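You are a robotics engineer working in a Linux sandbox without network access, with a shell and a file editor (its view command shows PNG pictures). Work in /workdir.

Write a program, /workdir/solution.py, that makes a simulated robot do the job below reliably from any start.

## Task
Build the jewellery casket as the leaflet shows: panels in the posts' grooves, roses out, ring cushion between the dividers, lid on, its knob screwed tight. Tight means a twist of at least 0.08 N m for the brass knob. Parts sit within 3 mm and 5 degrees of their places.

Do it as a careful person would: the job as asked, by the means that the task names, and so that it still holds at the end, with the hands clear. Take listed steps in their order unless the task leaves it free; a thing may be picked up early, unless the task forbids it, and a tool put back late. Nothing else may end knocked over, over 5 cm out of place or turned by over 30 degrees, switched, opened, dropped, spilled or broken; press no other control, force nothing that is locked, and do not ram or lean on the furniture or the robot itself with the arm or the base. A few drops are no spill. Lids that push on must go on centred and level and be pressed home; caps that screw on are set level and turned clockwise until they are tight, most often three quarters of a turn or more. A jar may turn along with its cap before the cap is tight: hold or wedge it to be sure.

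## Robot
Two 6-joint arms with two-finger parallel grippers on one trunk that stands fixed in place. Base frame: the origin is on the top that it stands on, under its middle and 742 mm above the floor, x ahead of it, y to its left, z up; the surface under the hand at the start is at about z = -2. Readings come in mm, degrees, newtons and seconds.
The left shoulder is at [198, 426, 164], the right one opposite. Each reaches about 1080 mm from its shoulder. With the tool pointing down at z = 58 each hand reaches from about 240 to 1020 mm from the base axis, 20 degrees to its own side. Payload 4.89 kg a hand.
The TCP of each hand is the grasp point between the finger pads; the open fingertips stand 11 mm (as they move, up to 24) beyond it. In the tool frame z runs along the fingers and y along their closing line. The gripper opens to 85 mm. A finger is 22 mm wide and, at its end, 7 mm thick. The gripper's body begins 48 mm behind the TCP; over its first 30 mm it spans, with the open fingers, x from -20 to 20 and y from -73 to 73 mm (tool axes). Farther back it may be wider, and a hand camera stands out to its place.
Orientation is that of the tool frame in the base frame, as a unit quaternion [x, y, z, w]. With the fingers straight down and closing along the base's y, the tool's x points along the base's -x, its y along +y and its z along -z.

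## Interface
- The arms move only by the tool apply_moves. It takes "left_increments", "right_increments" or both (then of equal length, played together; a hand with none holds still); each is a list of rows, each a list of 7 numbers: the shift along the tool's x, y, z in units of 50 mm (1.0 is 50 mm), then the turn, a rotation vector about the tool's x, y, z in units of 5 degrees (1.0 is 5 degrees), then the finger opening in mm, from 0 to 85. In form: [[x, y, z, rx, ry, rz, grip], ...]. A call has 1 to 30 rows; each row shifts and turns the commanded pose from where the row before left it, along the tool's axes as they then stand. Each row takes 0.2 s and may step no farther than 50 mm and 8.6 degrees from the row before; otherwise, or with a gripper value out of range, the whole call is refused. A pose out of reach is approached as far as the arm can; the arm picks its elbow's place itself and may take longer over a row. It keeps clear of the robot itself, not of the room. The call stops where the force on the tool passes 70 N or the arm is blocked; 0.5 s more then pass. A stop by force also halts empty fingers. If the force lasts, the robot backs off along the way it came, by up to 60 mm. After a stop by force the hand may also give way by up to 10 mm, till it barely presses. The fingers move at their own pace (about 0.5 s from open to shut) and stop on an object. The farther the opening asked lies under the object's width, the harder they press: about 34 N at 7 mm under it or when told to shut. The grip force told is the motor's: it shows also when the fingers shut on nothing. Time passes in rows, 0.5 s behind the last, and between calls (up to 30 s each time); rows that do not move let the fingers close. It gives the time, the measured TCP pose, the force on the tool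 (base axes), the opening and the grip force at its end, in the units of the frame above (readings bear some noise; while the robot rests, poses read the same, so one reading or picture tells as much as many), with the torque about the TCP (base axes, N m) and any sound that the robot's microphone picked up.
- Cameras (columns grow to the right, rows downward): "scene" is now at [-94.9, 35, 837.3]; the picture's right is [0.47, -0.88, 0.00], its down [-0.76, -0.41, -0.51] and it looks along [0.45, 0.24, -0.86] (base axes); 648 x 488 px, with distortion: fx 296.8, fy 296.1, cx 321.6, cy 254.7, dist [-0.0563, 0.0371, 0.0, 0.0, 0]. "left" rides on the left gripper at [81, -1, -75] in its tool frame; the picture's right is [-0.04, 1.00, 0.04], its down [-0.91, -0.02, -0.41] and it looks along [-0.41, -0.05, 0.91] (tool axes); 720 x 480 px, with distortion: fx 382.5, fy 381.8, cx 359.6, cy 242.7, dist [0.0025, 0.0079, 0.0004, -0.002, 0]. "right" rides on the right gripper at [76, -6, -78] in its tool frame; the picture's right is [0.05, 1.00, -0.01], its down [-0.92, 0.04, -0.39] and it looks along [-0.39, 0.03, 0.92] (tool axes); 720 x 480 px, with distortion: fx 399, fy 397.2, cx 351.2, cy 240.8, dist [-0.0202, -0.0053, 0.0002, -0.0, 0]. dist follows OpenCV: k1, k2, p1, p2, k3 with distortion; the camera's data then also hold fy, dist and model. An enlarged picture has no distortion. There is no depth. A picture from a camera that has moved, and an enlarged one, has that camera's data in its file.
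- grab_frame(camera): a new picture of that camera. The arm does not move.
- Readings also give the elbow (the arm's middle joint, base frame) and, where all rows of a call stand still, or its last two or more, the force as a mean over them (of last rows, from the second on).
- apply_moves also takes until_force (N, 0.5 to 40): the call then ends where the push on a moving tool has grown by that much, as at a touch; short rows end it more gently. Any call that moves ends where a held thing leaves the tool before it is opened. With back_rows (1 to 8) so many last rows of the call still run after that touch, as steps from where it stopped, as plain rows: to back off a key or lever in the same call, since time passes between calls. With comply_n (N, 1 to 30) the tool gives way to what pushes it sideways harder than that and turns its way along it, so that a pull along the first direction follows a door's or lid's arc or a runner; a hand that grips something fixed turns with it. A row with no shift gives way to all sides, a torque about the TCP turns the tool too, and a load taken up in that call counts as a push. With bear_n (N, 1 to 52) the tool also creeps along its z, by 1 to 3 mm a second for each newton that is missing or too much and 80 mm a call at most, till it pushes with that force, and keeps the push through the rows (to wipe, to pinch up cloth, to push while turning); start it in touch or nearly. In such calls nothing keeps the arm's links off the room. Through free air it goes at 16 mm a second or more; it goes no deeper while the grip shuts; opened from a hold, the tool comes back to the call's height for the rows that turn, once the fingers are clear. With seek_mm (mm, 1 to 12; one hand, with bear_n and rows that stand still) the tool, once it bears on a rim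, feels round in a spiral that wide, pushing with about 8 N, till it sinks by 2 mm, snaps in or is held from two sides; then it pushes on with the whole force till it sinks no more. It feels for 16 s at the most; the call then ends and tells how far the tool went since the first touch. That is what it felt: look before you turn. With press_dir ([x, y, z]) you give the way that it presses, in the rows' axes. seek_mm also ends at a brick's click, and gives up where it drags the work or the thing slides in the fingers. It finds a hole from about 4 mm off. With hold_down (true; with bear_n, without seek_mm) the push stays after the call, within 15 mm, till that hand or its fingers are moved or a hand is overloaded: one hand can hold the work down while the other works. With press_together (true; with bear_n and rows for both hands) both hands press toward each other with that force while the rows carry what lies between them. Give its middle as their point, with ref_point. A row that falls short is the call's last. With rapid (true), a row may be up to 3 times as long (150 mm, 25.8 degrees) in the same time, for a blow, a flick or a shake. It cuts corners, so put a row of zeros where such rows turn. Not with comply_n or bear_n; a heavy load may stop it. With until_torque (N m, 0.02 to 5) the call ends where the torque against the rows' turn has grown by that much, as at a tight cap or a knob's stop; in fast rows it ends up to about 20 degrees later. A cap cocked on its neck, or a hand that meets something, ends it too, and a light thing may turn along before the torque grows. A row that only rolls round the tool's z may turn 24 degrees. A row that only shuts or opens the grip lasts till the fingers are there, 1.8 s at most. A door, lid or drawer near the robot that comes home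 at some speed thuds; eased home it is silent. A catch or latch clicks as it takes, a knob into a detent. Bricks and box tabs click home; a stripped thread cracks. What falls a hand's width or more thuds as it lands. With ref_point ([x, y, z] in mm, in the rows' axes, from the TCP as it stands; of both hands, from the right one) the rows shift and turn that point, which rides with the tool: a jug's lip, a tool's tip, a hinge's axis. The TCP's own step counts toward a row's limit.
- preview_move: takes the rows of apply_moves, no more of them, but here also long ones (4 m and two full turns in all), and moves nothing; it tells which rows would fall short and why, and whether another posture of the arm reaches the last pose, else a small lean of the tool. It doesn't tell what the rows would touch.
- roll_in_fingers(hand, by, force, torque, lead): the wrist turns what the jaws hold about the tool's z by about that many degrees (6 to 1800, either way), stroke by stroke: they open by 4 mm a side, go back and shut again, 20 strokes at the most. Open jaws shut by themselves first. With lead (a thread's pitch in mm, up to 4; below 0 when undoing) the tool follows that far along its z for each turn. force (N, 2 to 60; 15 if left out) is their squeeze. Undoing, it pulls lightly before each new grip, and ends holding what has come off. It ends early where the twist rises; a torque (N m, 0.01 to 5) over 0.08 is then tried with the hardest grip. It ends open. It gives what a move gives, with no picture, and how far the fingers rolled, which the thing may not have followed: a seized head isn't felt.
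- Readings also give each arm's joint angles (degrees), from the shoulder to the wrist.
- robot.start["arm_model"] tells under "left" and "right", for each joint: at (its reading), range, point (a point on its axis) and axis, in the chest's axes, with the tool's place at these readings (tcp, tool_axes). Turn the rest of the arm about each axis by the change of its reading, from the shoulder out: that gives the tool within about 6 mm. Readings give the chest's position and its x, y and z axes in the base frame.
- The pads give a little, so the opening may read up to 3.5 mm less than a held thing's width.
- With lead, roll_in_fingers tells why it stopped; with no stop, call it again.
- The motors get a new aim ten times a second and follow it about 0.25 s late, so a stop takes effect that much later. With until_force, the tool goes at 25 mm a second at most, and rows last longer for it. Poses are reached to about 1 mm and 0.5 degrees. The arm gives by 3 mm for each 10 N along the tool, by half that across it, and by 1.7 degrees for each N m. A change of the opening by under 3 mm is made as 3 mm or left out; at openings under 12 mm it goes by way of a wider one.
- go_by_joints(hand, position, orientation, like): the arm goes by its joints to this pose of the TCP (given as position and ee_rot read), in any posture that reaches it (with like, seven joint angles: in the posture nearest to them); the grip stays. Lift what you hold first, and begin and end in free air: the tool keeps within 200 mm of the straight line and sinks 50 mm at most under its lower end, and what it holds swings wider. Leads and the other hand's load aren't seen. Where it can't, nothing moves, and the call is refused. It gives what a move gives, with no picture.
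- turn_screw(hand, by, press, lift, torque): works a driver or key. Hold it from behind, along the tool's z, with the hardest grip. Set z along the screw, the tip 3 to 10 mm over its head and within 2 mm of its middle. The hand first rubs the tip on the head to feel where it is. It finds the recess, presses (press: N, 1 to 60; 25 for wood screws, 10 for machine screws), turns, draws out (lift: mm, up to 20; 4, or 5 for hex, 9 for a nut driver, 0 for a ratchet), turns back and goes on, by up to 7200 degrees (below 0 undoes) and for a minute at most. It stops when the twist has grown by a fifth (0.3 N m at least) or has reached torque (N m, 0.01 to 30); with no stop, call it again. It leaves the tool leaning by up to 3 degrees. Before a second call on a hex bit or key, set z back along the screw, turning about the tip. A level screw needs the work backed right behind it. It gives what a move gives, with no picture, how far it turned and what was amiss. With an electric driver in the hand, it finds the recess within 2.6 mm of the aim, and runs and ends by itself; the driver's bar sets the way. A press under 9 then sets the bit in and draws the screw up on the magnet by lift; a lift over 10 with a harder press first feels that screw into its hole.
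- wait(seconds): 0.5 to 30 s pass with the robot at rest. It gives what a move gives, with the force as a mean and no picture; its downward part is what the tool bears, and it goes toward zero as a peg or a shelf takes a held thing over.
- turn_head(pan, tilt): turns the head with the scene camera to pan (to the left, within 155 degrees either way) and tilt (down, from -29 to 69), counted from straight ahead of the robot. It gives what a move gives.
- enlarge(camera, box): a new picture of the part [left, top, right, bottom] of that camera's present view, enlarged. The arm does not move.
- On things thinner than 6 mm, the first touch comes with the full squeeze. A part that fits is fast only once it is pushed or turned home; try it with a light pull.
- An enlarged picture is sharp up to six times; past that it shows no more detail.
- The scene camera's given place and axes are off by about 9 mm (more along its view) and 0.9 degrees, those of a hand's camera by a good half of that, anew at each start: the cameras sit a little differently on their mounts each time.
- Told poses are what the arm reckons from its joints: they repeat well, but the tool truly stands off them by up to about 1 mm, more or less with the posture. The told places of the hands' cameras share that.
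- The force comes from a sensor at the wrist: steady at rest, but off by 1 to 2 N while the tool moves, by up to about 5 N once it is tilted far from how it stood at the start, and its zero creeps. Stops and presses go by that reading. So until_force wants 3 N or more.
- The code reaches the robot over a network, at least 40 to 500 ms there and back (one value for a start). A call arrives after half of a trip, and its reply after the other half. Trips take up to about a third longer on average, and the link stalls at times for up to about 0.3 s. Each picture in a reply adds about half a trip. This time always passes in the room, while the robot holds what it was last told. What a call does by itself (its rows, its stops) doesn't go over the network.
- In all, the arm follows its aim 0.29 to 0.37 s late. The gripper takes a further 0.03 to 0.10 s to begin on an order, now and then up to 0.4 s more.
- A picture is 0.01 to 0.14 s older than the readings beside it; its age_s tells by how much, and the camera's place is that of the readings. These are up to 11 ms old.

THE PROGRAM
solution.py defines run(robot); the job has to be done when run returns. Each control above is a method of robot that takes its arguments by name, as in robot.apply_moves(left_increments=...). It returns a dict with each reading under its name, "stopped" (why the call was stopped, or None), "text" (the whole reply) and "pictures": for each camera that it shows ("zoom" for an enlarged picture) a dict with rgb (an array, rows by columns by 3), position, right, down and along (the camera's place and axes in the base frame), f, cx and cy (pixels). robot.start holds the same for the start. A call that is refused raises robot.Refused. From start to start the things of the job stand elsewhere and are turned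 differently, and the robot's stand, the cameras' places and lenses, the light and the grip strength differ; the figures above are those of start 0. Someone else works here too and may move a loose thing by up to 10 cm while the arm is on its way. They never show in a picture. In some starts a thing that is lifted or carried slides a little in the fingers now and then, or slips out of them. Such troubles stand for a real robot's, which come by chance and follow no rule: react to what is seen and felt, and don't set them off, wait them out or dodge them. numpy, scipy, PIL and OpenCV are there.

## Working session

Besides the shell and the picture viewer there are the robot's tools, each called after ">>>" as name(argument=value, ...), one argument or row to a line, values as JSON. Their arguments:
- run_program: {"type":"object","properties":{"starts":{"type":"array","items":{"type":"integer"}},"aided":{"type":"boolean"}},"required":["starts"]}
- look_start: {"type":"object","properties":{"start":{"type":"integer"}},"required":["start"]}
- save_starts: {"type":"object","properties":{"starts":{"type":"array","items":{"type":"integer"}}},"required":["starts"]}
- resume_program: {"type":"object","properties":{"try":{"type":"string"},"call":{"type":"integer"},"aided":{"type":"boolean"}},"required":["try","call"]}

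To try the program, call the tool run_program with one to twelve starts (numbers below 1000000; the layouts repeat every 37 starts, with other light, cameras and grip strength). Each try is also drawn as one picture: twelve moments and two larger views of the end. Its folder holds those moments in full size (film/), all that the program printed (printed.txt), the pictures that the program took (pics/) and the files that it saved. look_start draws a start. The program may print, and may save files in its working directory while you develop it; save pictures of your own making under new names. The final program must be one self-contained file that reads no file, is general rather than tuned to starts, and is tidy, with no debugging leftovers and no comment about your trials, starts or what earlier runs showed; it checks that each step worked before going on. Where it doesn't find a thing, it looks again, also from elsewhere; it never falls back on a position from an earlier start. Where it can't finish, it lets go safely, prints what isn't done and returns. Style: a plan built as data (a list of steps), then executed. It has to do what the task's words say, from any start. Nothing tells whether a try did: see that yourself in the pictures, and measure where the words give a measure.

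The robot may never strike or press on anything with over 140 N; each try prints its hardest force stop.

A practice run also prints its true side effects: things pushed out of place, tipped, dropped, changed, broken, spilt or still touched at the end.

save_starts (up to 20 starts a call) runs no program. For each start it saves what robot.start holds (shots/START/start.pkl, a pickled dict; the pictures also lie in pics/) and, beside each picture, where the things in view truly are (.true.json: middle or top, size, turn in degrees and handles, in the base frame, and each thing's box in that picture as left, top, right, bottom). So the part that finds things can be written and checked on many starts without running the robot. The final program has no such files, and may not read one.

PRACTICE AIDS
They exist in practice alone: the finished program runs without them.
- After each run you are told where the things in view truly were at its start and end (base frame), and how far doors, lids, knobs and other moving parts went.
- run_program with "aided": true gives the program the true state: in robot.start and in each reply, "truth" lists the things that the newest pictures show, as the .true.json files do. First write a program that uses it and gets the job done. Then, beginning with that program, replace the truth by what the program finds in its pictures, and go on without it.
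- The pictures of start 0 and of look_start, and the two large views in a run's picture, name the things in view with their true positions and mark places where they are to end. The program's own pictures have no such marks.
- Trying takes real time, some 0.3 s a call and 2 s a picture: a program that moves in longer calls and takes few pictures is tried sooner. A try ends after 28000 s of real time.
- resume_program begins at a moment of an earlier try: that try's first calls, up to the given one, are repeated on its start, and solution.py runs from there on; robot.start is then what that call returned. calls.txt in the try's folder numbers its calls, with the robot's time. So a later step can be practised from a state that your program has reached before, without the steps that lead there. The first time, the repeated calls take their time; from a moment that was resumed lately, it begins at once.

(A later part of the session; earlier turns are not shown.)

```bash
cd /workdir && cat src/20_kit.py; sed -n 1,208p src/30_vision.py
```

```text
# ---------------------------------------------------------------------------- the kit
# The parts' proportions; the kit's true size is measured as one scale factor.
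# Each part's frame lies in the middle of its foot, z up as it stands in the casket.

SIZE = {
    "plinth": (199.0, 143.0, 24.6),
    "post": (17.8, 17.8, 62.6),
    "long panel": (148.0, 3.87, 49.5),
    "short panel": (92.6, 3.87, 49.5),
    "divider": (96.9, 3.87, 33.7),
    "cushion": (36.6, 95.0, 29.5),
    "lid": (190.7, 135.0, 13.9),
    "knob": (23.8, 23.8, 25.7),
}
PANELS = ("long panel", "short panel")
BOARDS = PANELS + ("divider",)
TENON, TENON_LENGTH = 10.0, 13.0
GROOVE, GROOVE_DEPTH = 4.9, 4.4
DECK, DECK_SIZE = 18.3, (192.6, 137.0)
SOCKET, SOCKET_AT = 11.0, (79.47, 51.63)
PAD_EDGES, PAD_HALF_WIDTH = (19.66, 24.07, 69.76), 48.3
LID_PLUG, INLAY, STUD, STUD_LENGTH = 5.9, (169.44, 59.98), 4.8, 7.9
LID_REST = 9.9
KNOB_PROFILE = ((15.8, 0), (10.0, 5.0), (11.0, 10.0), (23.8, 11.8), (23.8, 22.5), (17.8, 25.7))    # diameter, height

# The work board, in the frame in which the plinth lies on it: +y runs toward the leaflet.
BOARD, BOARD_MIDDLE, BOARD_THICKNESS = (675.0, 308.0), (0.0, -39.7), 9.0
HOLDERS = [(x, -144.0) for x in (-77.4, -25.8, 25.8, 77.4)]
SLOTS = [(x, -154.2 + 45.75 * n) for x in (-260.2, -196.9) for n in range(6)]
FITTINGS = (    # x, y, width, depth, height
    [(x, y, 27.5, 27.5, 13.5) for x, y in HOLDERS]
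    + [(x, y + side, 11.5, 9.0, 10.0) for x, y in SLOTS for side in (-6.8, 6.8)]
    + [(x, 29.0, 8.0, 79.0, LID_REST) for x in (175.0, 274.0)])

ANY, DARKER, PALER = range(3)    # how the picture changes outward across an edge


class Shape:
    """A part as solid boxes and as points along its edges."""

    def __init__(self, scale):
        self.scale = scale
        self.boxes = []
        self.edges = np.zeros((0, 17))

    def box(self, a, b):
        self.boxes.append(Box.between(np.multiply(a, self.scale), np.multiply(b, self.scale)))

    def add(self, shape, pose):
        edges = shape.edges.copy()
        edges[:, :15] = (edges[:, :15].reshape(-1, 3) @ pose[:3, :3].T).reshape(-1, 15)
        edges[:, :3] += pose[:3, 3]
        self.edges = np.vstack([self.edges, edges])
        self.boxes += [box.moved(pose) for box in shape.boxes]

    def edge(self, a, b, face, other, radius, step, change=ANY, outward=None):
        """An edge from a to b between two faces with these normals, rounded by radius."""
        a, b = np.asarray(a, float), np.asarray(b, float)
        span = length(b - a)
        trim = min(radius + 0.8, span / 2) / span
        at = np.linspace(trim, 1 - trim, int(np.ceil(span * (1 - 2 * trim) / step)) + 1)
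        outward = other if outward is None else outward
        rest = np.r_[unit(b - a), face, other, outward, radius * self.scale, change]
        rows = [np.r_[(a + (b - a) * t) * self.scale, rest] for t in at]
        self.edges = np.vstack([self.edges, rows])

    def rim(self, corners, z, face, radius, step, change=ANY, flat=False):
        """The edges round a level polygon; what lies left of its run is inside."""
        for a, b in zip(corners, np.roll(corners, -1, 0)):
            side = unit([b[1] - a[1], a[0] - b[0], 0])
            self.edge([*a, z], [*b, z], face, face if flat else side, radius, step, change, side)

    def prism(self, corners, low, high, radius, step):
        corners = np.asarray(corners, float)
        self.rim(corners, high, Z, radius, step)
        self.rim(corners, low, -Z, radius, step)
        runs = np.roll(corners, -1, 0) - corners
        sides = unit(np.c_[runs[:, 1], -runs[:, 0], np.zeros(len(runs))])
        for corner, before, after in zip(corners, np.roll(sides, 1, 0), sides):
            if np.cross(before, after)[2] > 0:
                self.edge([*corner, low], [*corner, high], before, after, radius, 2 * step)

    def block(self, width, depth, low, high, radius, step):
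        self.box((-width / 2, -depth / 2, low), (width / 2, depth / 2, high))
        self.prism(SQUARE * (width / 2, depth / 2), low, high, radius, step)

    def ring(self, diameter, z, upper, lower):
        """A circular edge between two faces whose normals rise by these angles."""
        for degrees in range(0, 360, 10):
            out, along = turn(Z, degrees)[:3, :2].T
            faces = [out * np.cos(rise) + Z * np.sin(rise) for rise in np.radians([upper, lower])]
            point = out * diameter / 2 + Z * z
            self.edge(point - along / 2, point + along / 2, *faces, 0, 1)


def post_shape(shape):
    """The grooves open toward +x and +y."""
    half, top = SIZE["post"][0] / 2, SIZE["post"][2]
    lip, floor = GROOVE / 2, half - GROOVE_DEPTH
    shape.prism([(-half, -half), (half, -half), (half, -lip), (floor, -lip), (floor, lip),
                 (half, lip), (half, half), (lip, half), (lip, floor), (-lip, floor),
                 (-lip, half), (-half, half)], TENON_LENGTH, top, 0.4, 1.5)
    for a, b in (((-half, -half), (floor, floor)), ((-half, -half), (half, -lip)),
                 ((-half, -half), (-lip, half)), ((lip, lip), (half, half))):
        shape.box((*a, TENON_LENGTH), (*b, top))
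    shape.block(TENON, TENON, 0, TENON_LENGTH + 1, 0.8, 1.5)


def plinth_shape(shape):
    width, depth, top = SIZE["plinth"]
    deck = np.divide(DECK_SIZE, 2)
    shape.box((-width / 2, -depth / 2, 0), (width / 2, depth / 2, 5))
    shape.box((*-deck, 0), (*deck, DECK))
    for corner in SQUARE:
        shape.rim(corner * SOCKET_AT + SQUARE[::-1] * SOCKET / 2, DECK, Z, 0.4, 2, DARKER)
    inner, near, far = PAD_EDGES
    for a, b in ((-far, -near), (-inner, inner), (near, far)):
        shape.box((a, -PAD_HALF_WIDTH, DECK), (b, PAD_HALF_WIDTH, top))
        shape.rim(SQUARE * ((b - a) / 2, PAD_HALF_WIDTH) + ((a + b) / 2, 0), top, Z, 1.0, 4, PALER)


def lid_shape(shape):
    width, depth, top = SIZE["lid"]
    shape.block(width, depth, LID_PLUG, top, 2.0, 8)
    plug = np.subtract(SOCKET_AT, 3)
    shape.box((*-plug, 0), (*plug, LID_PLUG))
    shape.box((-STUD / 2, -STUD / 2, top), (STUD / 2, STUD / 2, top + STUD_LENGTH))
    shape.rim(SQUARE * INLAY / 2, top, Z, 0, 2, DARKER, flat=True)


def knob_shape(shape):
    profile = np.divide(KNOB_PROFILE, (2, 1))
    rises = [-90] + [heading((up, -out)) for out, up in np.diff(profile, axis=0)] + [90]
    for (radius, z), lower, upper in zip(profile, rises, rises[1:]):
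        if upper > lower:
            shape.ring(2 * radius, z, upper, lower)
    for (a, low), (b, high), rise in zip(profile, profile[1:], rises[1:]):
        for x, y in np.multiply(((0.46, 0.19), (0.35, 0.35), (0.19, 0.46)), a + b):
            shape.box((-x, -y, low), (x, y, high))
        for degrees in range(0, 360, 20):
            faces = [(turn(Z, degrees + aside) @ turn(Y, -rise))[:3, 0] for aside in (-10, 10)]
            shape.edge(*carry(turn(Z, degrees), [(a, 0, low), (b, 0, high)]), *faces, 1.0, 1.0)


def shape_of(kind, scale):
    shape = Shape(scale)
    special = {"post": post_shape, "plinth": plinth_shape, "lid": lid_shape, "knob": knob_shape}
    if kind in special:
        special[kind](shape)
    else:
        width, depth, top = SIZE[kind]
        shape.block(width, depth, 0, top, 4.0 if kind == "cushion" else 0.4, 3)
    return shape


def seats_of(kind, scale):
    """The places of a kind of part on the plinth, each as the list of poses that are right for it.

    A panel's roses face its +y."""
    x, y = np.multiply(SOCKET_AT, scale)
    deck, walls = DECK * scale, (DECK + SIZE["post"][2] - TENON_LENGTH) * scale
    if kind == "post":
        return [[shift(i * x, j * y, deck - TENON_LENGTH * scale) @ turn(Z, 180 + 90 * n)]
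                for n, (i, j) in enumerate(SQUARE)]
    if kind == "long panel":
        return [[turn(Z, yaw) @ shift(0, y, deck)] for yaw in (0, 180)]
    if kind == "short panel":
        return [[turn(Z, yaw) @ shift(0, x, deck)] for yaw in (90, 270)]
    slot = (PAD_EDGES[0] + PAD_EDGES[1]) / 2 * scale
    spots = {"divider": [shift(-slot, 0, deck) @ turn(Z, 90), shift(slot, 0, deck) @ turn(Z, 90)],
             "cushion": [shift(z=SIZE["plinth"][2] * scale)],
             "lid": [shift(z=walls - LID_PLUG * scale)],
             "knob": [shift(z=walls + (SIZE["lid"][2] - LID_PLUG) * scale)]}[kind]
    return [[spot @ turn(Z, yaw) for yaw in range(0, 360, 30 if kind == "knob" else 180)]
            for spot in spots]


@dataclass(eq=False)
class Part:
    kind: str
    shape: Shape
    pose: np.ndarray

    @property
    def size(self):
        return np.multiply(SIZE[self.kind], self.shape.scale)

    @property
    def middle(self):
        return carry(self.pose, Z * self.size[2] / 2)

    @property
    def top(self):
        return carry(self.pose, Z * self.size[2])

    @property
    def tilt(self):
        return angle_between(self.pose[:3, 2], Z)

    @property
    def fallen(self):
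        """Whether it has to be stood up before it can be put in; the lid may be taken as it leans."""
        return self.tilt > 8 and self.kind != "lid"

    @property
    def body(self):
        """The part without tenon or plug, in its own frame."""
        low = {"post": TENON_LENGTH, "lid": LID_PLUG, "knob": KNOB_PROFILE[3][1]}.get(self.kind, 0) * self.shape.scale
        return Box.between((*-self.size[:2] / 2, low), self.size * (0.5, 0.5, 1))

    def at(self, pose):
        return Part(self.kind, self.shape, pose)

    def boxes(self):
        return [box.moved(self.pose) for box in self.shape.boxes]

    def hull(self):
        return Box(self.pose @ shift(z=self.size[2] / 2), self.size / 2)


# ---------------------------------------------------------------------------- the gripper

def tip_reach(opening):
    """How far the fingertips stand beyond the TCP: the fingers swing on 57 mm links."""
    return np.sqrt(57.0 ** 2 - (opening / 2 - 5.5) ** 2) - 33.0


def finger_boxes(opening):
    tip, gap = tip_reach(opening), opening / 2
    pieces = ((11, 0, 7, 0, 38), (8, 7, 13.5, 6, 45), (15, 0, 20, 36, 60), (19, 3, 38, 47, 75))
    return [Box.between((-half, side * (gap + inner), tip - start), (half, side * (gap + outer), tip - end))
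            for half, inner, outer, start, end in pieces for side in (-1, 1)]


HAND_BOXES = [Box.between((-20, -73, -78), (20, 73, -48)),      # links
              Box.between((-45, -55, -290), (45, 55, -75)),     # body and wrist
              Box.between((45, -35, -115), (108, 35, -62))]     # camera
# ---------------------------------------------------------------------------- pictures

class View:
    """A hand camera's picture, with the hand's pose and opening at that moment."""

    def __init__(self, picture, lens, opening):
        self.lens, self.opening = lens, opening
        self.rgb = np.asarray(picture["rgb"])
        self.size = np.array(self.rgb.shape[1::-1])
        self.told = frame(picture["position"], picture["along"], picture["right"])
        self.focal = np.array([picture["f"], picture.get("fy") or picture["f"]], float)
        self.centre = np.array([picture["cx"], picture["cy"]], float)
        self.dist = np.array(picture.get("dist", np.zeros(5)), float)
        self.matrix = np.array([[self.focal[0], 0, self.centre[0]],
                                [0, self.focal[1], self.centre[1]], [0, 0, 1]])

    @property
    def pose(self):
        return self.told @ self.lens.correction

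    @property
    def eye(self):
        return self.pose[:3, 3]

    @property
    def tool(self):
        return self.told @ inverse(self.lens.mount)

    def fingers(self):
        return [box.moved(self.tool) for box in finger_boxes(self.opening)]

    def project(self, points, pose=None):
        local = carry(inverse(self.pose if pose is None else pose), points)
        depth = np.maximum(local[..., 2], 1.0)
        x, y = np.clip(local[..., 0] / depth, -9, 9), np.clip(local[..., 1] / depth, -9, 9)
        k1, k2, p1, p2, k3 = self.dist
        r2 = np.minimum(x * x + y * y, 2.2)
        gain = 1 + r2 * (k1 + r2 * (k2 + r2 * k3))
        bent = [x * gain + 2 * p1 * x * y + p2 * (r2 + 2 * x * x),
                y * gain + 2 * p2 * x * y + p1 * (r2 + 2 * y * y)]
        return np.stack(bent, -1) * self.focal + self.centre

    def on_level(self, pixels, z):
        """Where the rays through these pixels meet the level plane at z."""
        pixels = np.asarray(pixels, float).reshape(-1, 1, 2)
        flat = cv2.undistortPoints(pixels, self.matrix, self.dist)[:, 0]
        rays = np.c_[flat, np.ones(len(flat))] @ self.pose[:3, :3].T
        return self.eye + rays * (z - self.eye[2]) / rays[:, 2:]

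    def frames(self, points, border=4):
        pixels = self.project(points)
        return ((pixels > border) & (pixels < self.size - 1 - border)).all(-1)

    def shows(self, points, boxes=()):
        """Which points are in the picture and hidden neither by the fingers nor by the boxes."""
        seen, eye = self.frames(points), self.eye
        for box in [finger.grown(np.array([1.0, 0.3, 1.0])) for finger in self.fingers()] + list(boxes):
            if seen.any():
                seen[seen] = ~box.hides(eye, points[seen])
        return seen

    def colours(self, points):
        """The picture's colours at an array of points."""
        pixels = self.project(points).astype(np.float32)
        rows = pixels.reshape(len(pixels), -1, 2)
        found = cv2.remap(self.rgb, rows, None, cv2.INTER_LINEAR, borderMode=cv2.BORDER_REPLICATE)
        return found.reshape(*pixels.shape[:-1], 3).astype(np.float32)

    def covered(self, boxes):
        """The mask of the pixels that these boxes cover."""
        mask = np.zeros(self.rgb.shape[:2], np.uint8)
        for box in boxes:
            cv2.fillConvexPoly(mask, cv2.convexHull(np.round(self.project(box.corners())).astype(np.int32)), 1)
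        return mask > 0

    @cached_property
    def tones(self):
        """The picture's tones, counted from those of the blue work board."""
        tones = tones_of(cv2.GaussianBlur(self.rgb.astype(np.float32), (0, 0), 0.8))
        some = tones[::4, ::4].reshape(-1, 3)
        bluest = np.argsort(some[:, 1] - some[:, 2])[len(some) // 40:len(some) // 14]
        return tones - np.median(some[bluest], 0)


def tones_of(rgb):
    """Brightness, redness and blueness, as logarithms: shade changes only the first."""
    red, green, blue = np.moveaxis(np.log(rgb + 10.0), -1, 0)
    return np.stack([(red + green + blue) / 3, red - green, blue - green], -1)


@dataclass
class Lens:
    """Where a hand camera is told to sit on the tool, and how it truly stands off that."""
    mount: np.ndarray
    correction: np.ndarray


# ---------------------------------------------------------------------------- edge fitting

def outline(part, view, others):
    """The part's edge points that the view shows, with the direction along and across each."""
    edges, rotation = part.shape.edges, part.pose[:3, :3].T
    points = carry(part.pose, edges[:, :3])
    along, face, other, outward = (edges[:, i:i + 3] @ rotation for i in (3, 6, 9, 12))
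    radius, change = edges[:, 15:16], edges[:, 16]
    sight = unit(view.eye - points)
    across = unit(np.cross(along, sight))
    front, other_front = dot(face, sight) > 0, dot(other, sight) > 0
    crease = (front & other_front)[:, None]
    across *= np.where(dot(across, np.where(crease, outward, face + other)) < 0, -1, 1)[:, None]
    keep = (front | other_front) & (np.abs(dot(along, sight)) < 0.97)
    keep &= ~crease[:, 0] | (radius[:, 0] < 0.9)
    blockers = [box.grown(-0.1) for box in part.boxes()] + list(others)
    keep[keep] = view.shows((points + 0.5 * sight)[keep], blockers)
    points = points + radius * (np.where(crease, unit(face + other), across) - face - other)
    return points[keep], along[keep], across[keep], change[keep]


class Profiles:
    """How sharply one picture changes on short lines across a part's expected edges."""

    def __init__(self, part, view, others, reach):
        self.points, along, self.across, change = outline(part, view, others)
        self.count = len(self.points)
        if not self.count:
            return
        self.pixel = np.median((self.points - view.eye) @ view.pose[:3, 2]) / view.focal[0]
        self.step = max(self.pixel / 2, 0.06)
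        steps = int(np.ceil(reach / self.step)) + 6
        self.offsets = np.arange(-steps, steps + 1) * self.step
        lines = self.points[:, None] + self.across[:, None] * self.offsets[:, None]
        spread = np.linspace(-1, 1, 5)[:, None] * max(0.7, 1.5 * self.pixel)
        tones = tones_of(view.colours(lines[:, :, None] + along[:, None, None] * spread).mean(2))
        slope = ndimage.gaussian_filter1d(tones, 1.5, axis=1, order=1) * 6
        self.strength = np.select([change[:, None] == DARKER, change[:, None] == PALER],
                                  [-slope[..., 0], -slope[..., 0] - 1.5 * slope[..., 2]],
                                  length(slope * (1.0, 1.6, 1.0)))

    def peaks(self, expected, window):
        """The offset and strength of the best edge near the expected offset on each line."""
        s = self.strength
        crest = (s[:, 1:-1] >= s[:, :-2]) & (s[:, 1:-1] > s[:, 2:]) & (s[:, 1:-1] > 0.06)
        nearness = np.exp(-0.5 * ((self.offsets[1:-1] - expected[:, None]) / max(window, self.pixel)) ** 2)
        best = (crest * np.minimum(s[:, 1:-1], 0.7) * nearness).argmax(1)
        rows = np.arange(self.count)
        before, peak, after = s[rows, best], s[rows, best + 1], s[rows, best + 2]
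        between = np.clip((before - after) / (2 * (before - 2 * peak + after) - 1e-9), -0.5, 0.5)
        return self.offsets[best + 1] + between * self.step, peak * crest[rows, best]

    def expected(self, change):
        return dot(carry(change, self.points) - self.points, self.across)

    def agreement(self, change):
        """For each line, how clear an edge lies just where the moved part would have it: 0 to 1."""
        expected = self.expected(change)
        found, strength = self.peaks(expected, 0.4)
        miss = (found - expected) / max(0.3, 0.7 * self.pixel)
        return np.clip(strength / 0.2, 0, 1) * np.exp(-0.5 * miss ** 2)


@dataclass
class Fit:
    pose: np.ndarray
    score: float      # the share of the expected edges that the pictures bear out
    worst: float      # that share in the poorest picture
    ends: float       # that share among the edges that tell where the part lies along its length

    def __lt__(self, other):
        return self.score < other.score


def fit_edges(part, views, others, slack, windows=(1.5, 0.8, 0.4), anchor=None):
    """Moves the part's pose till its edges lie on those in the views.

    slack tells how far the pose may be off the anchor, as six_of does, about the part's middle."""
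    to_middle = shift(z=part.size[2] / 2)
    anchor = (part.pose if anchor is None else anchor) @ to_middle
    stiffness = np.diag(1 / np.square(slack))
    lines, change = [], np.eye(4)
    for window in windows:
        part = part.at(change @ part.pose)
        lines = [Profiles(part, view, others, 2 * window) for view in views]
        lines = [line for line in lines if line.count]
        if not lines:
            return Fit(part.pose, 0.0, 0.0, 0.0)
        start = middle = part.pose @ to_middle
        change = np.eye(4)
        for narrowing in (1.0, 1.0, 0.7, 0.5, 0.4):
            normal, pull = stiffness.copy(), -stiffness @ six_of(inverse(anchor) @ middle)
            for line in lines:
                expected = line.expected(change)
                found, strength = line.peaks(expected, window * max(narrowing, 0.7))
                noise = np.hypot(0.1, 0.4 * line.pixel)
                miss = found - expected
                weight = np.clip(strength / 0.4, 0, 1) ** 2 / (4 * noise ** 2)
                weight /= (1 + (miss / max(window * narrowing, 2 * noise)) ** 2) ** 2
                across = line.across @ middle[:3, :3]
                rows = np.c_[across, np.radians(np.cross(carry(inverse(start), line.points), across))]
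                normal += rows.T @ (rows * weight[:, None])
                pull += rows.T @ (miss * weight)
            middle = middle @ motion(np.linalg.solve(normal, pull))
            change = middle @ inverse(start)
    agreements = [line.agreement(change) for line in lines]
    score = np.concatenate(agreements).mean()
    worst = min([score] + [each.mean() for each in agreements if len(each) > 20])
    telling = np.concatenate([line.across @ part.pose[:3, part.size.argmax()] for line in lines]) ** 2
    ends = (telling @ np.concatenate(agreements) + score) / (telling.sum() + 1)
    return Fit(trued(change @ part.pose), score, worst, ends)
```

```bash
cd /workdir && cat tools/build.py dev/hooks.py dev/common.py dev/fall.py tools/ed.py; ls dev runs | tail -120
```

```text
"""build.py [final] [stop=N] [resume=RUN:STEP] [extra=file]"""
import sys,glob,re,pickle,base64,zlib
opt=dict(a.split('=') if '=' in a else (a,1) for a in sys.argv[1:])
src='\n\n'.join(open(f).read() for f in sorted(glob.glob('/workdir/src/[0-9]*.py')))
if 'final' in opt: src=''.join(l for l in src.splitlines(True) if not l.rstrip().endswith('#DEV'))
else:
    src+='\n\n'+open('/workdir/dev/hooks.py').read()
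    if 'stop' in opt: src+='_STOP = %s\n'%opt['stop']
    if 'resume' in opt:
        run,step=opt['resume'].split(':');f=open(f'/workdir/runs/{run}/state.pkl','rb')
        while (st:=pickle.load(f))['number']!=int(step): pass
        src+='_RESUME = %r\n'%base64.b64encode(zlib.compress(pickle.dumps(st)));print('resume at call',st['n'])
    if 'extra' in opt: src+=open(opt['extra']).read()
compile(src,'solution.py','exec');open('/workdir/solution.py','w').write(src);print(len(src.splitlines()),'lines')
# ---- dev hooks
import pickle as _pk, base64 as _b64, zlib as _zl, traceback as _tb, sys as _sys
np.set_printoptions(suppress=True, precision=2, linewidth=200)
_D = dict(n=0, t=0.0, f=None, rec=None, fits=None, quiet=False)
def log(*a):
    if _D['f'] is None: _D['f'] = open('log.txt', 'w')
    print('[%d %.0f]' % (_D['n'], _D['t']), *[round(float(x), 3) if isinstance(x, float) else x for x in a], file=_D['f'], flush=True)
def P(T): return '(%.1f %.1f %.1f yaw %.1f tilt %.1f)' % (*T[:3, 3], heading(T[:3, 0]), angle_between(T[:3, 2], Z))
def ROUND(T):
    R = np.eye(4); R[:3, :3] = np.round(T[:3, :3]); return R if abs(np.linalg.det(R) - 1) < .01 else np.eye(4)
def _dump(name, x):
    if _D.get(name) is None: _D[name] = open(name + '.pkl', 'wb')
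    _pk.dump(x, _D[name]); _D[name].flush()
def _slim(r):
    r = dict(r); r['pictures'] = {c: {k: v for k, v in p.items() if k != 'rgb'} for c, p in r.get('pictures', {}).items()}; return r
class Recorder:
    def __init__(s, robot):
        s._r = robot; s.start = robot.start; s.Refused = robot.Refused; _dump('rec', (0, 'start', {}, _slim(robot.start)))
    def __getattr__(s, name):
        def call(**kw):
            _D['n'] += 1
            try: r = getattr(s._r, name)(**kw)
            except s.Refused as e:
                _dump('rec', (_D['n'], name, kw, str(e))); raise
            _D['t'] = r.get('time', _D['t'])
            for c, p in r.get('pictures', {}).items(): p['id'] = (_D['n'], c)
            _dump('rec', (_D['n'], name, kw, _slim(r)))
            if r.get('stopped') and 'asked' not in r['stopped']: log('STOPPED', r['stopped'])
            for l in r.get('text', '').splitlines():
                if any(w in l.lower() for w in ('sound', 'heard', 'micro')): log('SOUND', l)
            return r
        return call
_vi = View.__init__
def _view_init(s, picture, lens, opening): _vi(s, picture, lens, opening); s.id = picture.get('id')
View.__init__ = _view_init
_fe = fit_edges
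def fit_edges(part, views, others, slack, *a, **k):
    f = _fe(part, views, others, slack, *a, **k)
    fr = _sys._getframe(1); tag = fr.f_back.f_code.co_name + '.' + fr.f_code.co_name
    if len(views) < 8:
        _dump('fits', dict(n=_D['n'], tag=tag, kind=part.kind, scale=part.shape.scale, pose=part.pose, views=[(v.id, v.opening) for v in views], mount=views[0].lens.mount, corr=views[0].lens.correction,
                       others=np.array([np.r_[b.pose.ravel(), b.half] for b in others], np.float32), slack=slack, a=a, k=k, out=f.pose, score=f.score, worst=f.worst))
    return f
_RESUME = None
class _Stop(BaseException): pass
def skipped(b, number, name):
    if _RESUME and number < 4 and not b.troubles:
        st = _pk.loads(_zl.decompress(_b64.b64decode(_RESUME)))
        b.left.lens.mount, b.left.lens.correction, b.left.aim, b.left.asked = st['arm']
        if apart(b.left.aim, b.left.pose)[0] > 3: b.left.aim, b.left.asked = b.left.pose, min(85, b.left.opening)
        b.bench = Bench(st['board'], st['scale']); b.bench.plinth.pose = st['plinth']
        b.bench.loose = [b.bench.part(k, p) for k, p in st['loose']]
        for seat, p in zip(b.bench.seats, st['seats']): seat.part = None if p is None else b.bench.part(seat.kind, p)
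        return number < 3 or not st.get('views')
    if not b.troubles or number in (3, 12): log('==== PLAN', number, name)
def checkpoint(b, kind, views=()):
    B = b.bench; number = _D['step'] = _D.get('step', 0) + 1
    log('==== STEP', number, kind)
    _dump('state', dict(number=number, n=_D['n'], arm=(b.left.lens.mount, b.left.lens.correction, b.left.aim, b.left.asked), scale=B.scale, plinth=B.plinth.pose, board=B.board,
          loose=[(p.kind, p.pose) for p in B.loose], seats=[s.part and s.part.pose for s in B.seats], views=[(v.id, v.opening) for v in views]))
    if number >= _STOP: raise _Stop
_run = run
def run(robot):
    if 'left_position' not in robot.start: robot.start.update(robot.wait(seconds=0.5))
    if 'right' not in robot.start.get('pictures', {}) or 'arm_model' not in robot.start:
        for c in ('left', 'right'): robot.start.setdefault('pictures', {}).update(robot.grab_frame(camera=c)['pictures'])
        robot.start.setdefault('arm_model', {'left': {'point': [[60, 420, 0]]}, 'right': {'point': [[60, -420, 0]]}})
    try: _run(robot)
    except _Stop: pass
_STOP = 70
import sys,glob,pickle,types,json,time
sys.path.insert(0,'/workdir/dev')
import numpy as np,cv2
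np.set_printoptions(suppress=True,precision=2,linewidth=170)
S=types.ModuleType('sol');sys.modules['sol']=S
for f in sorted(glob.glob('/workdir/src/[0-9]*.py')): exec(compile(open(f).read(),f,'exec'),S.__dict__)
def draw(view,parts,others=(),crop=None,zoom=1,fing=False,gamma=.8):
    im=(255*(view.rgb[:,:,::-1]/255.)**gamma).astype(np.uint8)
    o=np.zeros(2)
    if crop is not None:
        px=view.project(np.vstack([p.hull().corners() for p in parts]));c=(px.min(0)+px.max(0))/2;h=max((px.max(0)-px.min(0)).max()/2*1.25,20)
        zoom=crop/(2*h);o=c-h;im=cv2.warpAffine(im,np.array([[zoom,0,-o[0]*zoom],[0,zoom,-o[1]*zoom]]),(crop,crop),flags=cv2.INTER_CUBIC)
    else: im=cv2.warpAffine(im,np.array([[zoom,0,0],[0,zoom,0.]]),(int(720*zoom),int(480*zoom)),flags=cv2.INTER_CUBIC)
    for p in parts:
        oth=list(others)+[b for q in parts if q is not p for b in q.boxes()]
        pts=S.outline(p,view,oth)[0]
        for q in (view.project(pts)-o)*zoom: cv2.circle(im,tuple(np.round(q*16).astype(int).tolist()),8,(0,255,0),-1,cv2.LINE_AA,4)
    if fing:
        for b in view.fingers(): cv2.polylines(im,[cv2.convexHull(np.round((view.project(b.corners())-o)*zoom).astype(np.int32))],True,(0,255,255),1)
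    return im
def tile(ims,n,out='/workdir/view/a.png'):
    h=max(i.shape[0] for i in ims);w=max(i.shape[1] for i in ims)
    ims=[np.pad(i if i.ndim==3 else np.dstack([i]*3),((0,h-i.shape[0]),(0,w-i.shape[1]),(0,0))) for i in ims]
    while len(ims)%n: ims.append(ims[0]*0)
    im=np.vstack([np.hstack(ims[i:i+n]) for i in range(0,len(ims),n)]);z=min(1,1700/im.shape[1]);cv2.imwrite(out,cv2.resize(im,None,fx=z,fy=z,interpolation=cv2.INTER_AREA))
NAMES={'corner post':'post','long rose panel':'long panel','short rose panel':'short panel','divider':'divider','ring cushion':'cushion','casket lid':'lid','brass knob':'knob','casket plinth':'plinth'}
def loadall(path):
    out=[];f=open(path,'rb')
    while True:
        try: out.append(pickle.load(f))
        except EOFError: return out
class Run:
    def __init__(s,name):
        s.dir='/workdir/runs/'+name;s.rec={r[0]:r for r in loadall(s.dir+'/rec.pkl')}
        s.files=dict(zip([n for n,r in s.rec.items() if r[1] in('grab_frame','enlarge') and isinstance(r[3],dict)][::-1],sorted(glob.glob(s.dir+'/pics/*.png'),key=lambda f:-int(f.split('/')[-1].split('_')[0]))))
        try: s.fits=loadall(s.dir+'/fits.pkl')
        except FileNotFoundError: s.fits=[]
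    def picture(s,n,cam):
        p=dict(s.rec[n][3]['pictures'][cam]);p['rgb']=cv2.imread(s.files[n])[:,:,::-1].copy();return p
    def case(s,f):
        lens=S.Lens(f['mount'],f['corr'])
        return (S.Part(f['kind'],S.shape_of(f['kind'],f['scale']),f['pose']),[S.View(s.picture(*i),lens,o) for i,o in f['views']],[S.Box(b[:16].reshape(4,4).astype(float),b[16:].astype(float)) for b in f['others']])
S.log=print;S.P=lambda T:'(%.1f %.1f %.1f yaw %.1f tilt %.1f)' % (*T[:3, 3], S.heading(T[:3, 0]), S.angle_between(T[:3, 2], S.Z))
def states(R): return loadall(R.dir+'/state.pkl')
def bench_of(st):
    B=S.Bench(st['board'],st['scale']);B.plinth.pose=st['plinth'];B.loose=[B.part(k,p) for k,p in st['loose']]
    for seat,p in zip(B.seats,st['seats']): seat.part=None if p is None else B.part(seat.kind,p)
    return B
def survey_of(name,which=-1):
    """bench and views of a survey"""
    R=Run(name);sts=states(R);sv=[s for s in sts if s.get('views')]
    if sv: st=sv[which];ids=st['views']
    else:
        ends=[int(l[1:].split()[0]) for l in open(R.dir+'/log.txt') if '] survey [' in l];n=ends[which]
        st=next(s for s in sts if s['n']>=n);ids=[((k,'left'),0.) for k in sorted(R.files) if k<=n][-15:]
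    lens=S.Lens(*st['arm'][:2])
    return R,bench_of(st),[S.View(R.picture(*i),lens,o) for i,o in ids]
from common import *
CASES=[('015_start17',-1),('015_start23',-1),('015_start24',-1),('015_start25',-1),('015_start27',-1),('015_start7',-1),('013_start11',-1),('013_start20',-1),('013_start28',-1),('017_start17',1),('017_start21',2),('017_start29',-1),('017_start31',4),('019_start194',2),('019_start194',3),('019_start194',-1),('019_start196',5),('019_start196',6),('019_start196',2),('024_start196',1)]
def load(i):
    R,B,views=survey_of(*CASES[i]);L=S.log;S.log=lambda *a:None
    for p in list(B.loose):
        f=S.fit_edges(p,S.nearest(views,p.middle),B.boxes(p),S.ANY_WAY,(2.5,1.2,.6))
        if f.score<.55: B.loose.remove(p)
    S.log=L;return B,views
def fake_arm(side='left'):
    a=S.Arm.__new__(S.Arm);a.handedness=1 if side=='left' else -1;a.shoulder=np.array([60.,420*a.handedness,164.]);a.can_reach=lambda p:True;return a
def updated(i):
    import os
    R,B,views=survey_of(*CASES[i]);f='/tmp/upd%d.pkl'%i;L=S.log;S.log=lambda *a:None
    if not os.path.exists(f):
        B.update(views);pickle.dump([(p.kind,p.pose) for p in B.loose],open(f,'wb'))
    B.loose=[B.part(k,p) for k,p in pickle.load(open(f,'rb'))];S.log=L;return B,views
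def sub(path,*pairs):
    p='/workdir/'+path;s=open(p).read()
    for a,b in zip(pairs[::2],pairs[1::2]):
        assert s.count(a)>=1,(path,a);s=s.replace(a,b)
    open(p,'w').write(s)
def block(path,start,end,new):
    """replace from the line containing start up to (not incl.) end"""
    p='/workdir/'+path;s=open(p).read();i=s.index(start);j=s.index(end,i+1) if end else len(s)
    open(p,'w').write(s[:i]+new+s[j:])
008_start9
009_start0
009_start13
009_start14
009_start9
010_start0
010_start10
010_start2
010_start3
010_start4
010_start5
010_start6
010_start8
011_start0
011_start10
011_start2
011_start3
011_start4
011_start5
011_start8
012_start2
013_start11
013_start12
013_start15
013_start16
013_start17
013_start18
013_start19
013_start20
013_start21
013_start22
013_start28
013_start36
015_start17
015_start23
015_start24
015_start25
015_start27
015_start7
016_start10
016_start15
016_start17
017_start10
017_start12
017_start15
017_start17
017_start21
017_start29
017_start30
017_start31
017_start32
017_start33
017_start34
017_start35
018_start10
018_start11
018_start17
018_start20
018_start21
018_start26
018_start28
018_start29
018_start31
018_start32
018_start35
018_start7
019_start185
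019_start186
019_start187
019_start188
019_start189
019_start190
019_start191
019_start192
019_start193
019_start194
019_start195
019_start196
020_start194
021_start194
022_start194
023_start196
024_start196
025_start196
026_start197
026_start198
026_start199
026_start200
026_start201
026_start202
026_start203
026_start204
026_start205
026_start206
026_start207
026_start208
027_start209
027_start210
027_start211
027_start212
027_start213
027_start214
027_start215
027_start216
027_start217
027_start218
027_start219
027_start220
028_start205
028_start221
028_start222
028_start223
028_start224
028_start225
028_start226
028_start227
028_start228
028_start229
028_start230
028_start231
```

```bash
cd /workdir && grep -n "FLIPS" src/*.py | head; cat src/50_arm.py; cat dev/rose2.py | head -60; grep -h "grooves" runs/02[68]*/log.txt | python3 -c "
import sys,re,numpy as np
m=[]
for l in sys.stdin:
    v=sorted(map(float,re.findall(r'\d\.\d+',l.split('grooves')[1])))
    if len(v)==4 and v[-1]>.6: m.append(v[-1]-v[-2])
print(len(m),np.sort(m)[:40].round(2))"
```

```text
src/45_fallen.py:4:FLIPS = [np.eye(4), turn(X, 180), turn(Y, 180), turn(Z, 180)]
src/45_fallen.py:105:    ways = [turn(Z, yaw) @ turn(Y, tilt) for yaw in range(0, 360, 24) for tilt in (70, 90)] + FLIPS[:2]
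src/45_fallen.py:121:    flips = FLIPS[:2] if model.kind in ("post", "lid") else FLIPS[:1]
src/60_bench.py:328:        poses = part.pose @ middle @ FLIPS @ inverse(middle)
# ---------------------------------------------------------------------------- the arm

WRIST, SIDE_STEP, KNUCKLE = 242.0, 134.0, 100.0    # links from the TCP back to the forearm
WIDE_OPEN = 85.0
REST = {"left": (380, 180, 256), "right": (400, 0, 256)}    # where a hand waits, from its shoulder


def line(start, goal, step, twist=7.0):
    """Evenly spaced poses after start, up to goal."""
    six = six_of(inverse(start) @ goal)
    count = int(np.ceil(max(length(six[:3]) / step, length(six[3:]) / twist, 1e-6)))
    return [start @ motion(six * n / count) for n in range(1, count + 1)]


def backed(tool, height):
    """The tool moved up by about this much without its fingers sweeping what lies between them."""
    return shift(*height * unit(Z - tool[2, 1] * tool[:3, 1])) @ tool


class Arm:
    """One arm with its camera. aim is the pose that the robot was last told to take."""

    def __init__(self, robot, side):
        start = robot.start
        self.robot, self.side = robot, side
        self.handedness = 1 if side == "left" else -1
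        self.shoulder = np.add(start["arm_model"][side]["point"][0], start["chest position"])
        self.read(start)
        self.aim, self.asked = self.pose, min(self.opening, WIDE_OPEN)
        told = View(start["pictures"][side], None, self.opening).told
        self.lens = Lens(inverse(self.pose) @ told, np.eye(4))

    def read(self, reply):
        self.pose = shift(*reply[self.side + "_position"])
        self.pose[:3, :3] = Rotation.from_quat(reply[self.side + "_ee_rot"]).as_matrix()
        self.force = np.array(reply[self.side + "_ft_force"], float)
        self.moment = np.array(reply[self.side + "_moment"], float)  #DEV
        self.opening = float(reply[self.side + "_gripper_width"])
        self.stopped = reply["stopped"]

    def neutral(self, position, direction):
        """The tool pose that points this way with the last joint in the middle of its range."""
        wrist = position - WRIST * unit(direction) - self.shoulder
        aside = np.degrees(np.arcsin(min(1.0, SIDE_STEP / length(wrist[:2]))))
        across = turn(Z, heading(wrist) + self.handedness * aside)[:3, 1]
        return frame(position, direction, np.cross(across, direction))

    def roll(self, pose):
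        return heading((inverse(self.neutral(pose[:3, 3], pose[:3, 2])) @ pose)[:3, 0])

    def reaches(self, pose):
        """Whether the arm can take this pose, clear of its own base and of the trunk."""
        wrist = carry(pose, -WRIST * Z)
        knuckle = wrist + KNUCKLE * self.neutral(pose[:3, 3], pose[:3, 2])[:3, 0]
        camera = carry(pose, (95, 0, -85)) - self.shoulder
        return (length((wrist - self.shoulder)[:2]) > 215 and 202 < length(knuckle - self.shoulder) < 790
                and knuckle[2] > 125 and min(length(wrist[:2]), length(knuckle[:2])) > 70
                and abs(self.roll(pose)) < 168 and length([*camera[:2], max(camera[2], 0)]) > 150)

    def strain(self, points):
        """How far these points lie from the middle of the arm's range."""
        return np.abs(length((points - self.shoulder)[..., :2]) - 520)

    def arc(self, start, goal, step, twist):
        """Poses from start to goal that swing round the shoulder and keep the last joint in range."""
        ends = []
        for pose in (start, goal):
            x, y, z = pose[:3, 3] - self.shoulder
            ends.append(np.r_[heading((x, y)), np.hypot(x, y), z, self.roll(pose), pose[:3, 2]])
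        fine = [self.neutral(self.shoulder + carry(turn(Z, swing), (radius, 0, z)), way) @ turn(Z, roll)
                for swing, radius, z, roll, *way in np.linspace(*ends, 241)]
        efforts = [max(np.divide(apart(a, b), (step, twist))) for a, b in zip(fine[::8], fine[8::8])]
        total = np.r_[0, np.cumsum(efforts)]
        marks = np.linspace(0, total[-1], int(total[-1]) + 2)[1:-1]
        return [fine[round(8 * np.interp(mark, total, range(len(total))))] for mark in marks] + [goal]

    def rows(self, poses):
        steps = [six_of(inverse(a) @ b) for a, b in zip([self.aim] + poses, poses)]
        return [[*map(float, six / (50, 50, 50, 5, 5, 5)), float(self.asked)] for six in steps]

    def can_follow(self, poses):
        some = poses[::-(len(poses) // 30 + 1)][::-1]
        text = self.robot.preview_move(**{self.side + "_increments": self.rows(some)})["text"]
        if "every row is in reach" not in text: log("preview", P(poses[-1]), text[:400])  #DEV
        return "every row is in reach" in text

    def can_reach(self, pose):
        """Whether the robot itself finds that the hand can come down to this pose, and a little past it."""
        start, end = (raised(each, 250 - each[2, 3]) for each in (self.aim, pose))
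        past = shift(*3 * unit(self.shoulder[:2] - pose[:2, 3]), -4) @ pose
        inward = shift(*-4 * unit(pose[:2, 3])) @ pose
        return self.can_follow([start] + self.arc(start, end, 100.0, 25.0) + line(end, past, 40.0) + [inward])

    def follow(self, poses, **guard):
        """Moves through the poses; tells whether the guard (until_force or until_torque) ended it."""
        poses = [pose for a, b in zip([self.aim] + poses, poses) for pose in line(a, b, 49.0, 8.5)]
        for first in range(0, len(poses), 30):
            some = poses[first:first + 30]
            self.read(self.robot.apply_moves(**{self.side + "_increments": self.rows(some)}, **guard))
            self.aim = self.pose if self.stopped else trued(some[-1])
            if self.stopped and guard and "asked" in self.stopped:
                return True
            if self.stopped:
                raise Trouble("the arm stopped: " + self.stopped)
        return False

    def is_at(self, goal):
        distance, angle = apart(self.pose, goal)
        return distance < 4 and angle < 2

    def fly(self, poses):
        """Moves through free air and comes to rest."""
        goal = poses[-1]
        for _ in range(2):
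            self.follow(poses + [goal] * 2)
            if self.is_at(goal):
                self.aim = goal @ motion(six_of(inverse(goal) @ self.pose) / 2)
                return
            log("SHORT", six_of(inverse(goal) @ self.pose))  #DEV
            self.aim, poses = self.pose, line(self.pose, goal, 10.0)
            if len(poses) > 2:
                break
        raise Trouble("the hand fell short of its aim")

    def glide(self, goal, step=25.0):
        self.fly(line(self.aim, goal, step))

    def rise(self, height, step=15.0):
        self.glide(raised(self.aim, height), step)

    def park(self):
        """Goes up as far as it can, and over to its resting place."""
        rest = self.neutral(self.shoulder + REST[self.side], -Z)
        for height in (rest[2, 3], 320, 240):
            above = raised(self.aim, height - self.aim[2, 3])
            path = line(self.aim, above, 40.0) + self.arc(above, rest, 40.0, 8.0)
            if self.can_follow(path):
                return self.fly(path)
        raise Trouble(f"the {self.side} hand finds no way back")

    def feel(self, goal, force, step):
        """Moves toward the goal; tells whether this much force stopped it on the way."""
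        self.aim = self.pose
        start = self.pose  #DEV
        touched = self.follow(line(self.aim, goal, step, step / 2), until_force=force)
        self.aim = self.pose
        log("feel %.1f of %.1f" % (start[2, 3] - self.pose[2, 3], start[2, 3] - goal[2, 3]), touched, force, self.force, self.moment @ self.pose[:3, :3], six_of(inverse(goal) @ self.pose)[[0, 1, 4, 5]])  #DEV
        if not touched and not self.is_at(goal):
            raise Trouble("the hand fell short of its aim")
        return touched

    def twist(self, pivot, degrees, torque):
        """Turns about the upright line through the pivot; tells whether this much torque stopped it."""
        self.aim = self.pose
        steps = np.linspace(0, degrees, int(abs(degrees)) + 2)[1:]
        start = self.pose  #DEV
        stopped = self.follow([twisted(self.pose, pivot, step) for step in steps], until_torque=torque)
        log("twist %.1f of %.1f" % (apart(start, self.pose)[1], degrees), stopped, self.force, self.moment)  #DEV
        return stopped

    def screw(self, degrees, torque, lead):
        """Turns what lies between the fingers clockwise; tells whether this much torque stopped it."""
        self.read(self.robot.roll_in_fingers(hand=self.side, by=degrees, torque=torque, lead=lead))
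        log("screw", six_of(inverse(self.aim) @ self.pose), self.force, self.opening)  #DEV
        self.aim, self.asked = self.pose, min(self.opening, WIDE_OPEN)
        if self.stopped and "asked" not in self.stopped:
            raise Trouble("the turning stopped: " + self.stopped)
        return bool(self.stopped)

    def settle(self, goal, miss):
        """Comes to rest at the goal so closely that miss(pose) is below one, if it can.

        The joints stick in small moves, so each try is a hop that stirs them all."""
        neutral = self.neutral(goal[:3, 3], goal[:3, 2])
        hop = shift(z=8) @ neutral @ motion((0, 0, 0, 1.0, 0, 1.8)) @ inverse(neutral)
        for tries in range(1, 12):
            self.follow([hop @ goal] * 2 + [goal] * 2)
            self.aim = goal @ motion(six_of(inverse(goal) @ self.pose) / min(tries + 0.5, 4))
            if miss(self.pose) < 0.9 + tries / 15:
                break
        log("settle", tries, "%.2f" % miss(self.pose), six_of(inverse(goal) @ self.pose))  #DEV

    def grip(self, opening):
        self.asked = float(np.clip(opening, 0, WIDE_OPEN))
        self.follow([self.aim] * 3)

    def clasp(self, width):
        """Closes the fingers; tells whether they hold a thing of this width."""
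        self.grip(width - 9)
        log("gripped", self.opening, self.force)  #DEV
        return max(width - 5.0, 2.0) < self.opening < width + 2.0

    def look(self):
        picture = self.robot.grab_frame(camera=self.side)["pictures"][self.side]
        return View(picture, self.lens, self.opening)

    def zoom(self, view, points):
        """An enlarged picture of these points in the present view."""
        pixels = np.clip(view.project(points), 0, view.size)
        low, high = pixels.min(0) - 12, pixels.max(0) + 12
        half = np.clip(((high - low) / view.size).max(), 1 / 6, 1) * view.size / 2
        middle = np.clip((low + high) / 2, half, view.size - half)
        box = [int(round(edge)) for edge in (*(middle - half), *(middle + half))]
        return View(self.robot.enlarge(camera=self.side, box=box)["pictures"]["zoom"], self.lens, self.opening)
from common import *
from multiprocessing import Pool
S.log=lambda *a:None
def one(name):
    out=[]
    try: R=Run(name);sts=states(R)
    except Exception: return out
    if not sts[0].get('views'): return out
    lens=S.Lens(*sts[0]['arm'][:2]);views=[S.View(R.picture(*i),lens,o) for i,o in sts[0]['views']];B=bench_of(sts[1])
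    for p in B.loose:
        if p.kind in S.PANELS: out.append(('survey',S.rose_side(p,views,B.boxes(p)),name))
    for f in R.fits:
        if f['tag'] in('look_over.measure','pick.measure') and len(f['views'])==2 and f['kind'] in S.PANELS+('post',):
            part,views,others=R.case(f);part.pose=f['out']
            if f['kind']=='post':
                s=[S.fit_edges(part.at(part.pose@S.turn(S.Z,y)),views,others,S.SEATED,(.5,)).score for y in(0,90,180,270)]
                out.append(('post '+f['tag'][:4]+('F' if part.fallen else ''),s[0]-max(s[1:]),name))
            else: out.append((f['tag'][:4],S.rose_side(part,views,others),name))
    return out
if __name__=='__main__':
    cv2.setNumThreads(1)
    names=[d.split('/')[-1] for r in('018','019','026','028') for d in sorted(glob.glob(f'/workdir/runs/{r}_start*'))]
    with Pool(2) as p: rows=sum(p.map(one,names),[])
    for t in sorted({r[0] for r in rows}):
        v=sorted((round(float(r[1]),2),r[2]) for r in rows if r[0]==t);print(t,len(v),v[len(v)//2][0],v[:7])
150 [0.   0.01 0.01 0.01 0.01 0.01 0.01 0.01 0.01 0.01 0.01 0.01 0.01 0.01
 0.01 0.02 0.04 0.04 0.05 0.05 0.05 0.05 0.05 0.05 0.05 0.05 0.05 0.05
 0.05 0.06 0.06 0.06 0.06 0.06 0.06 0.06 0.06 0.06 0.06 0.06]
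```

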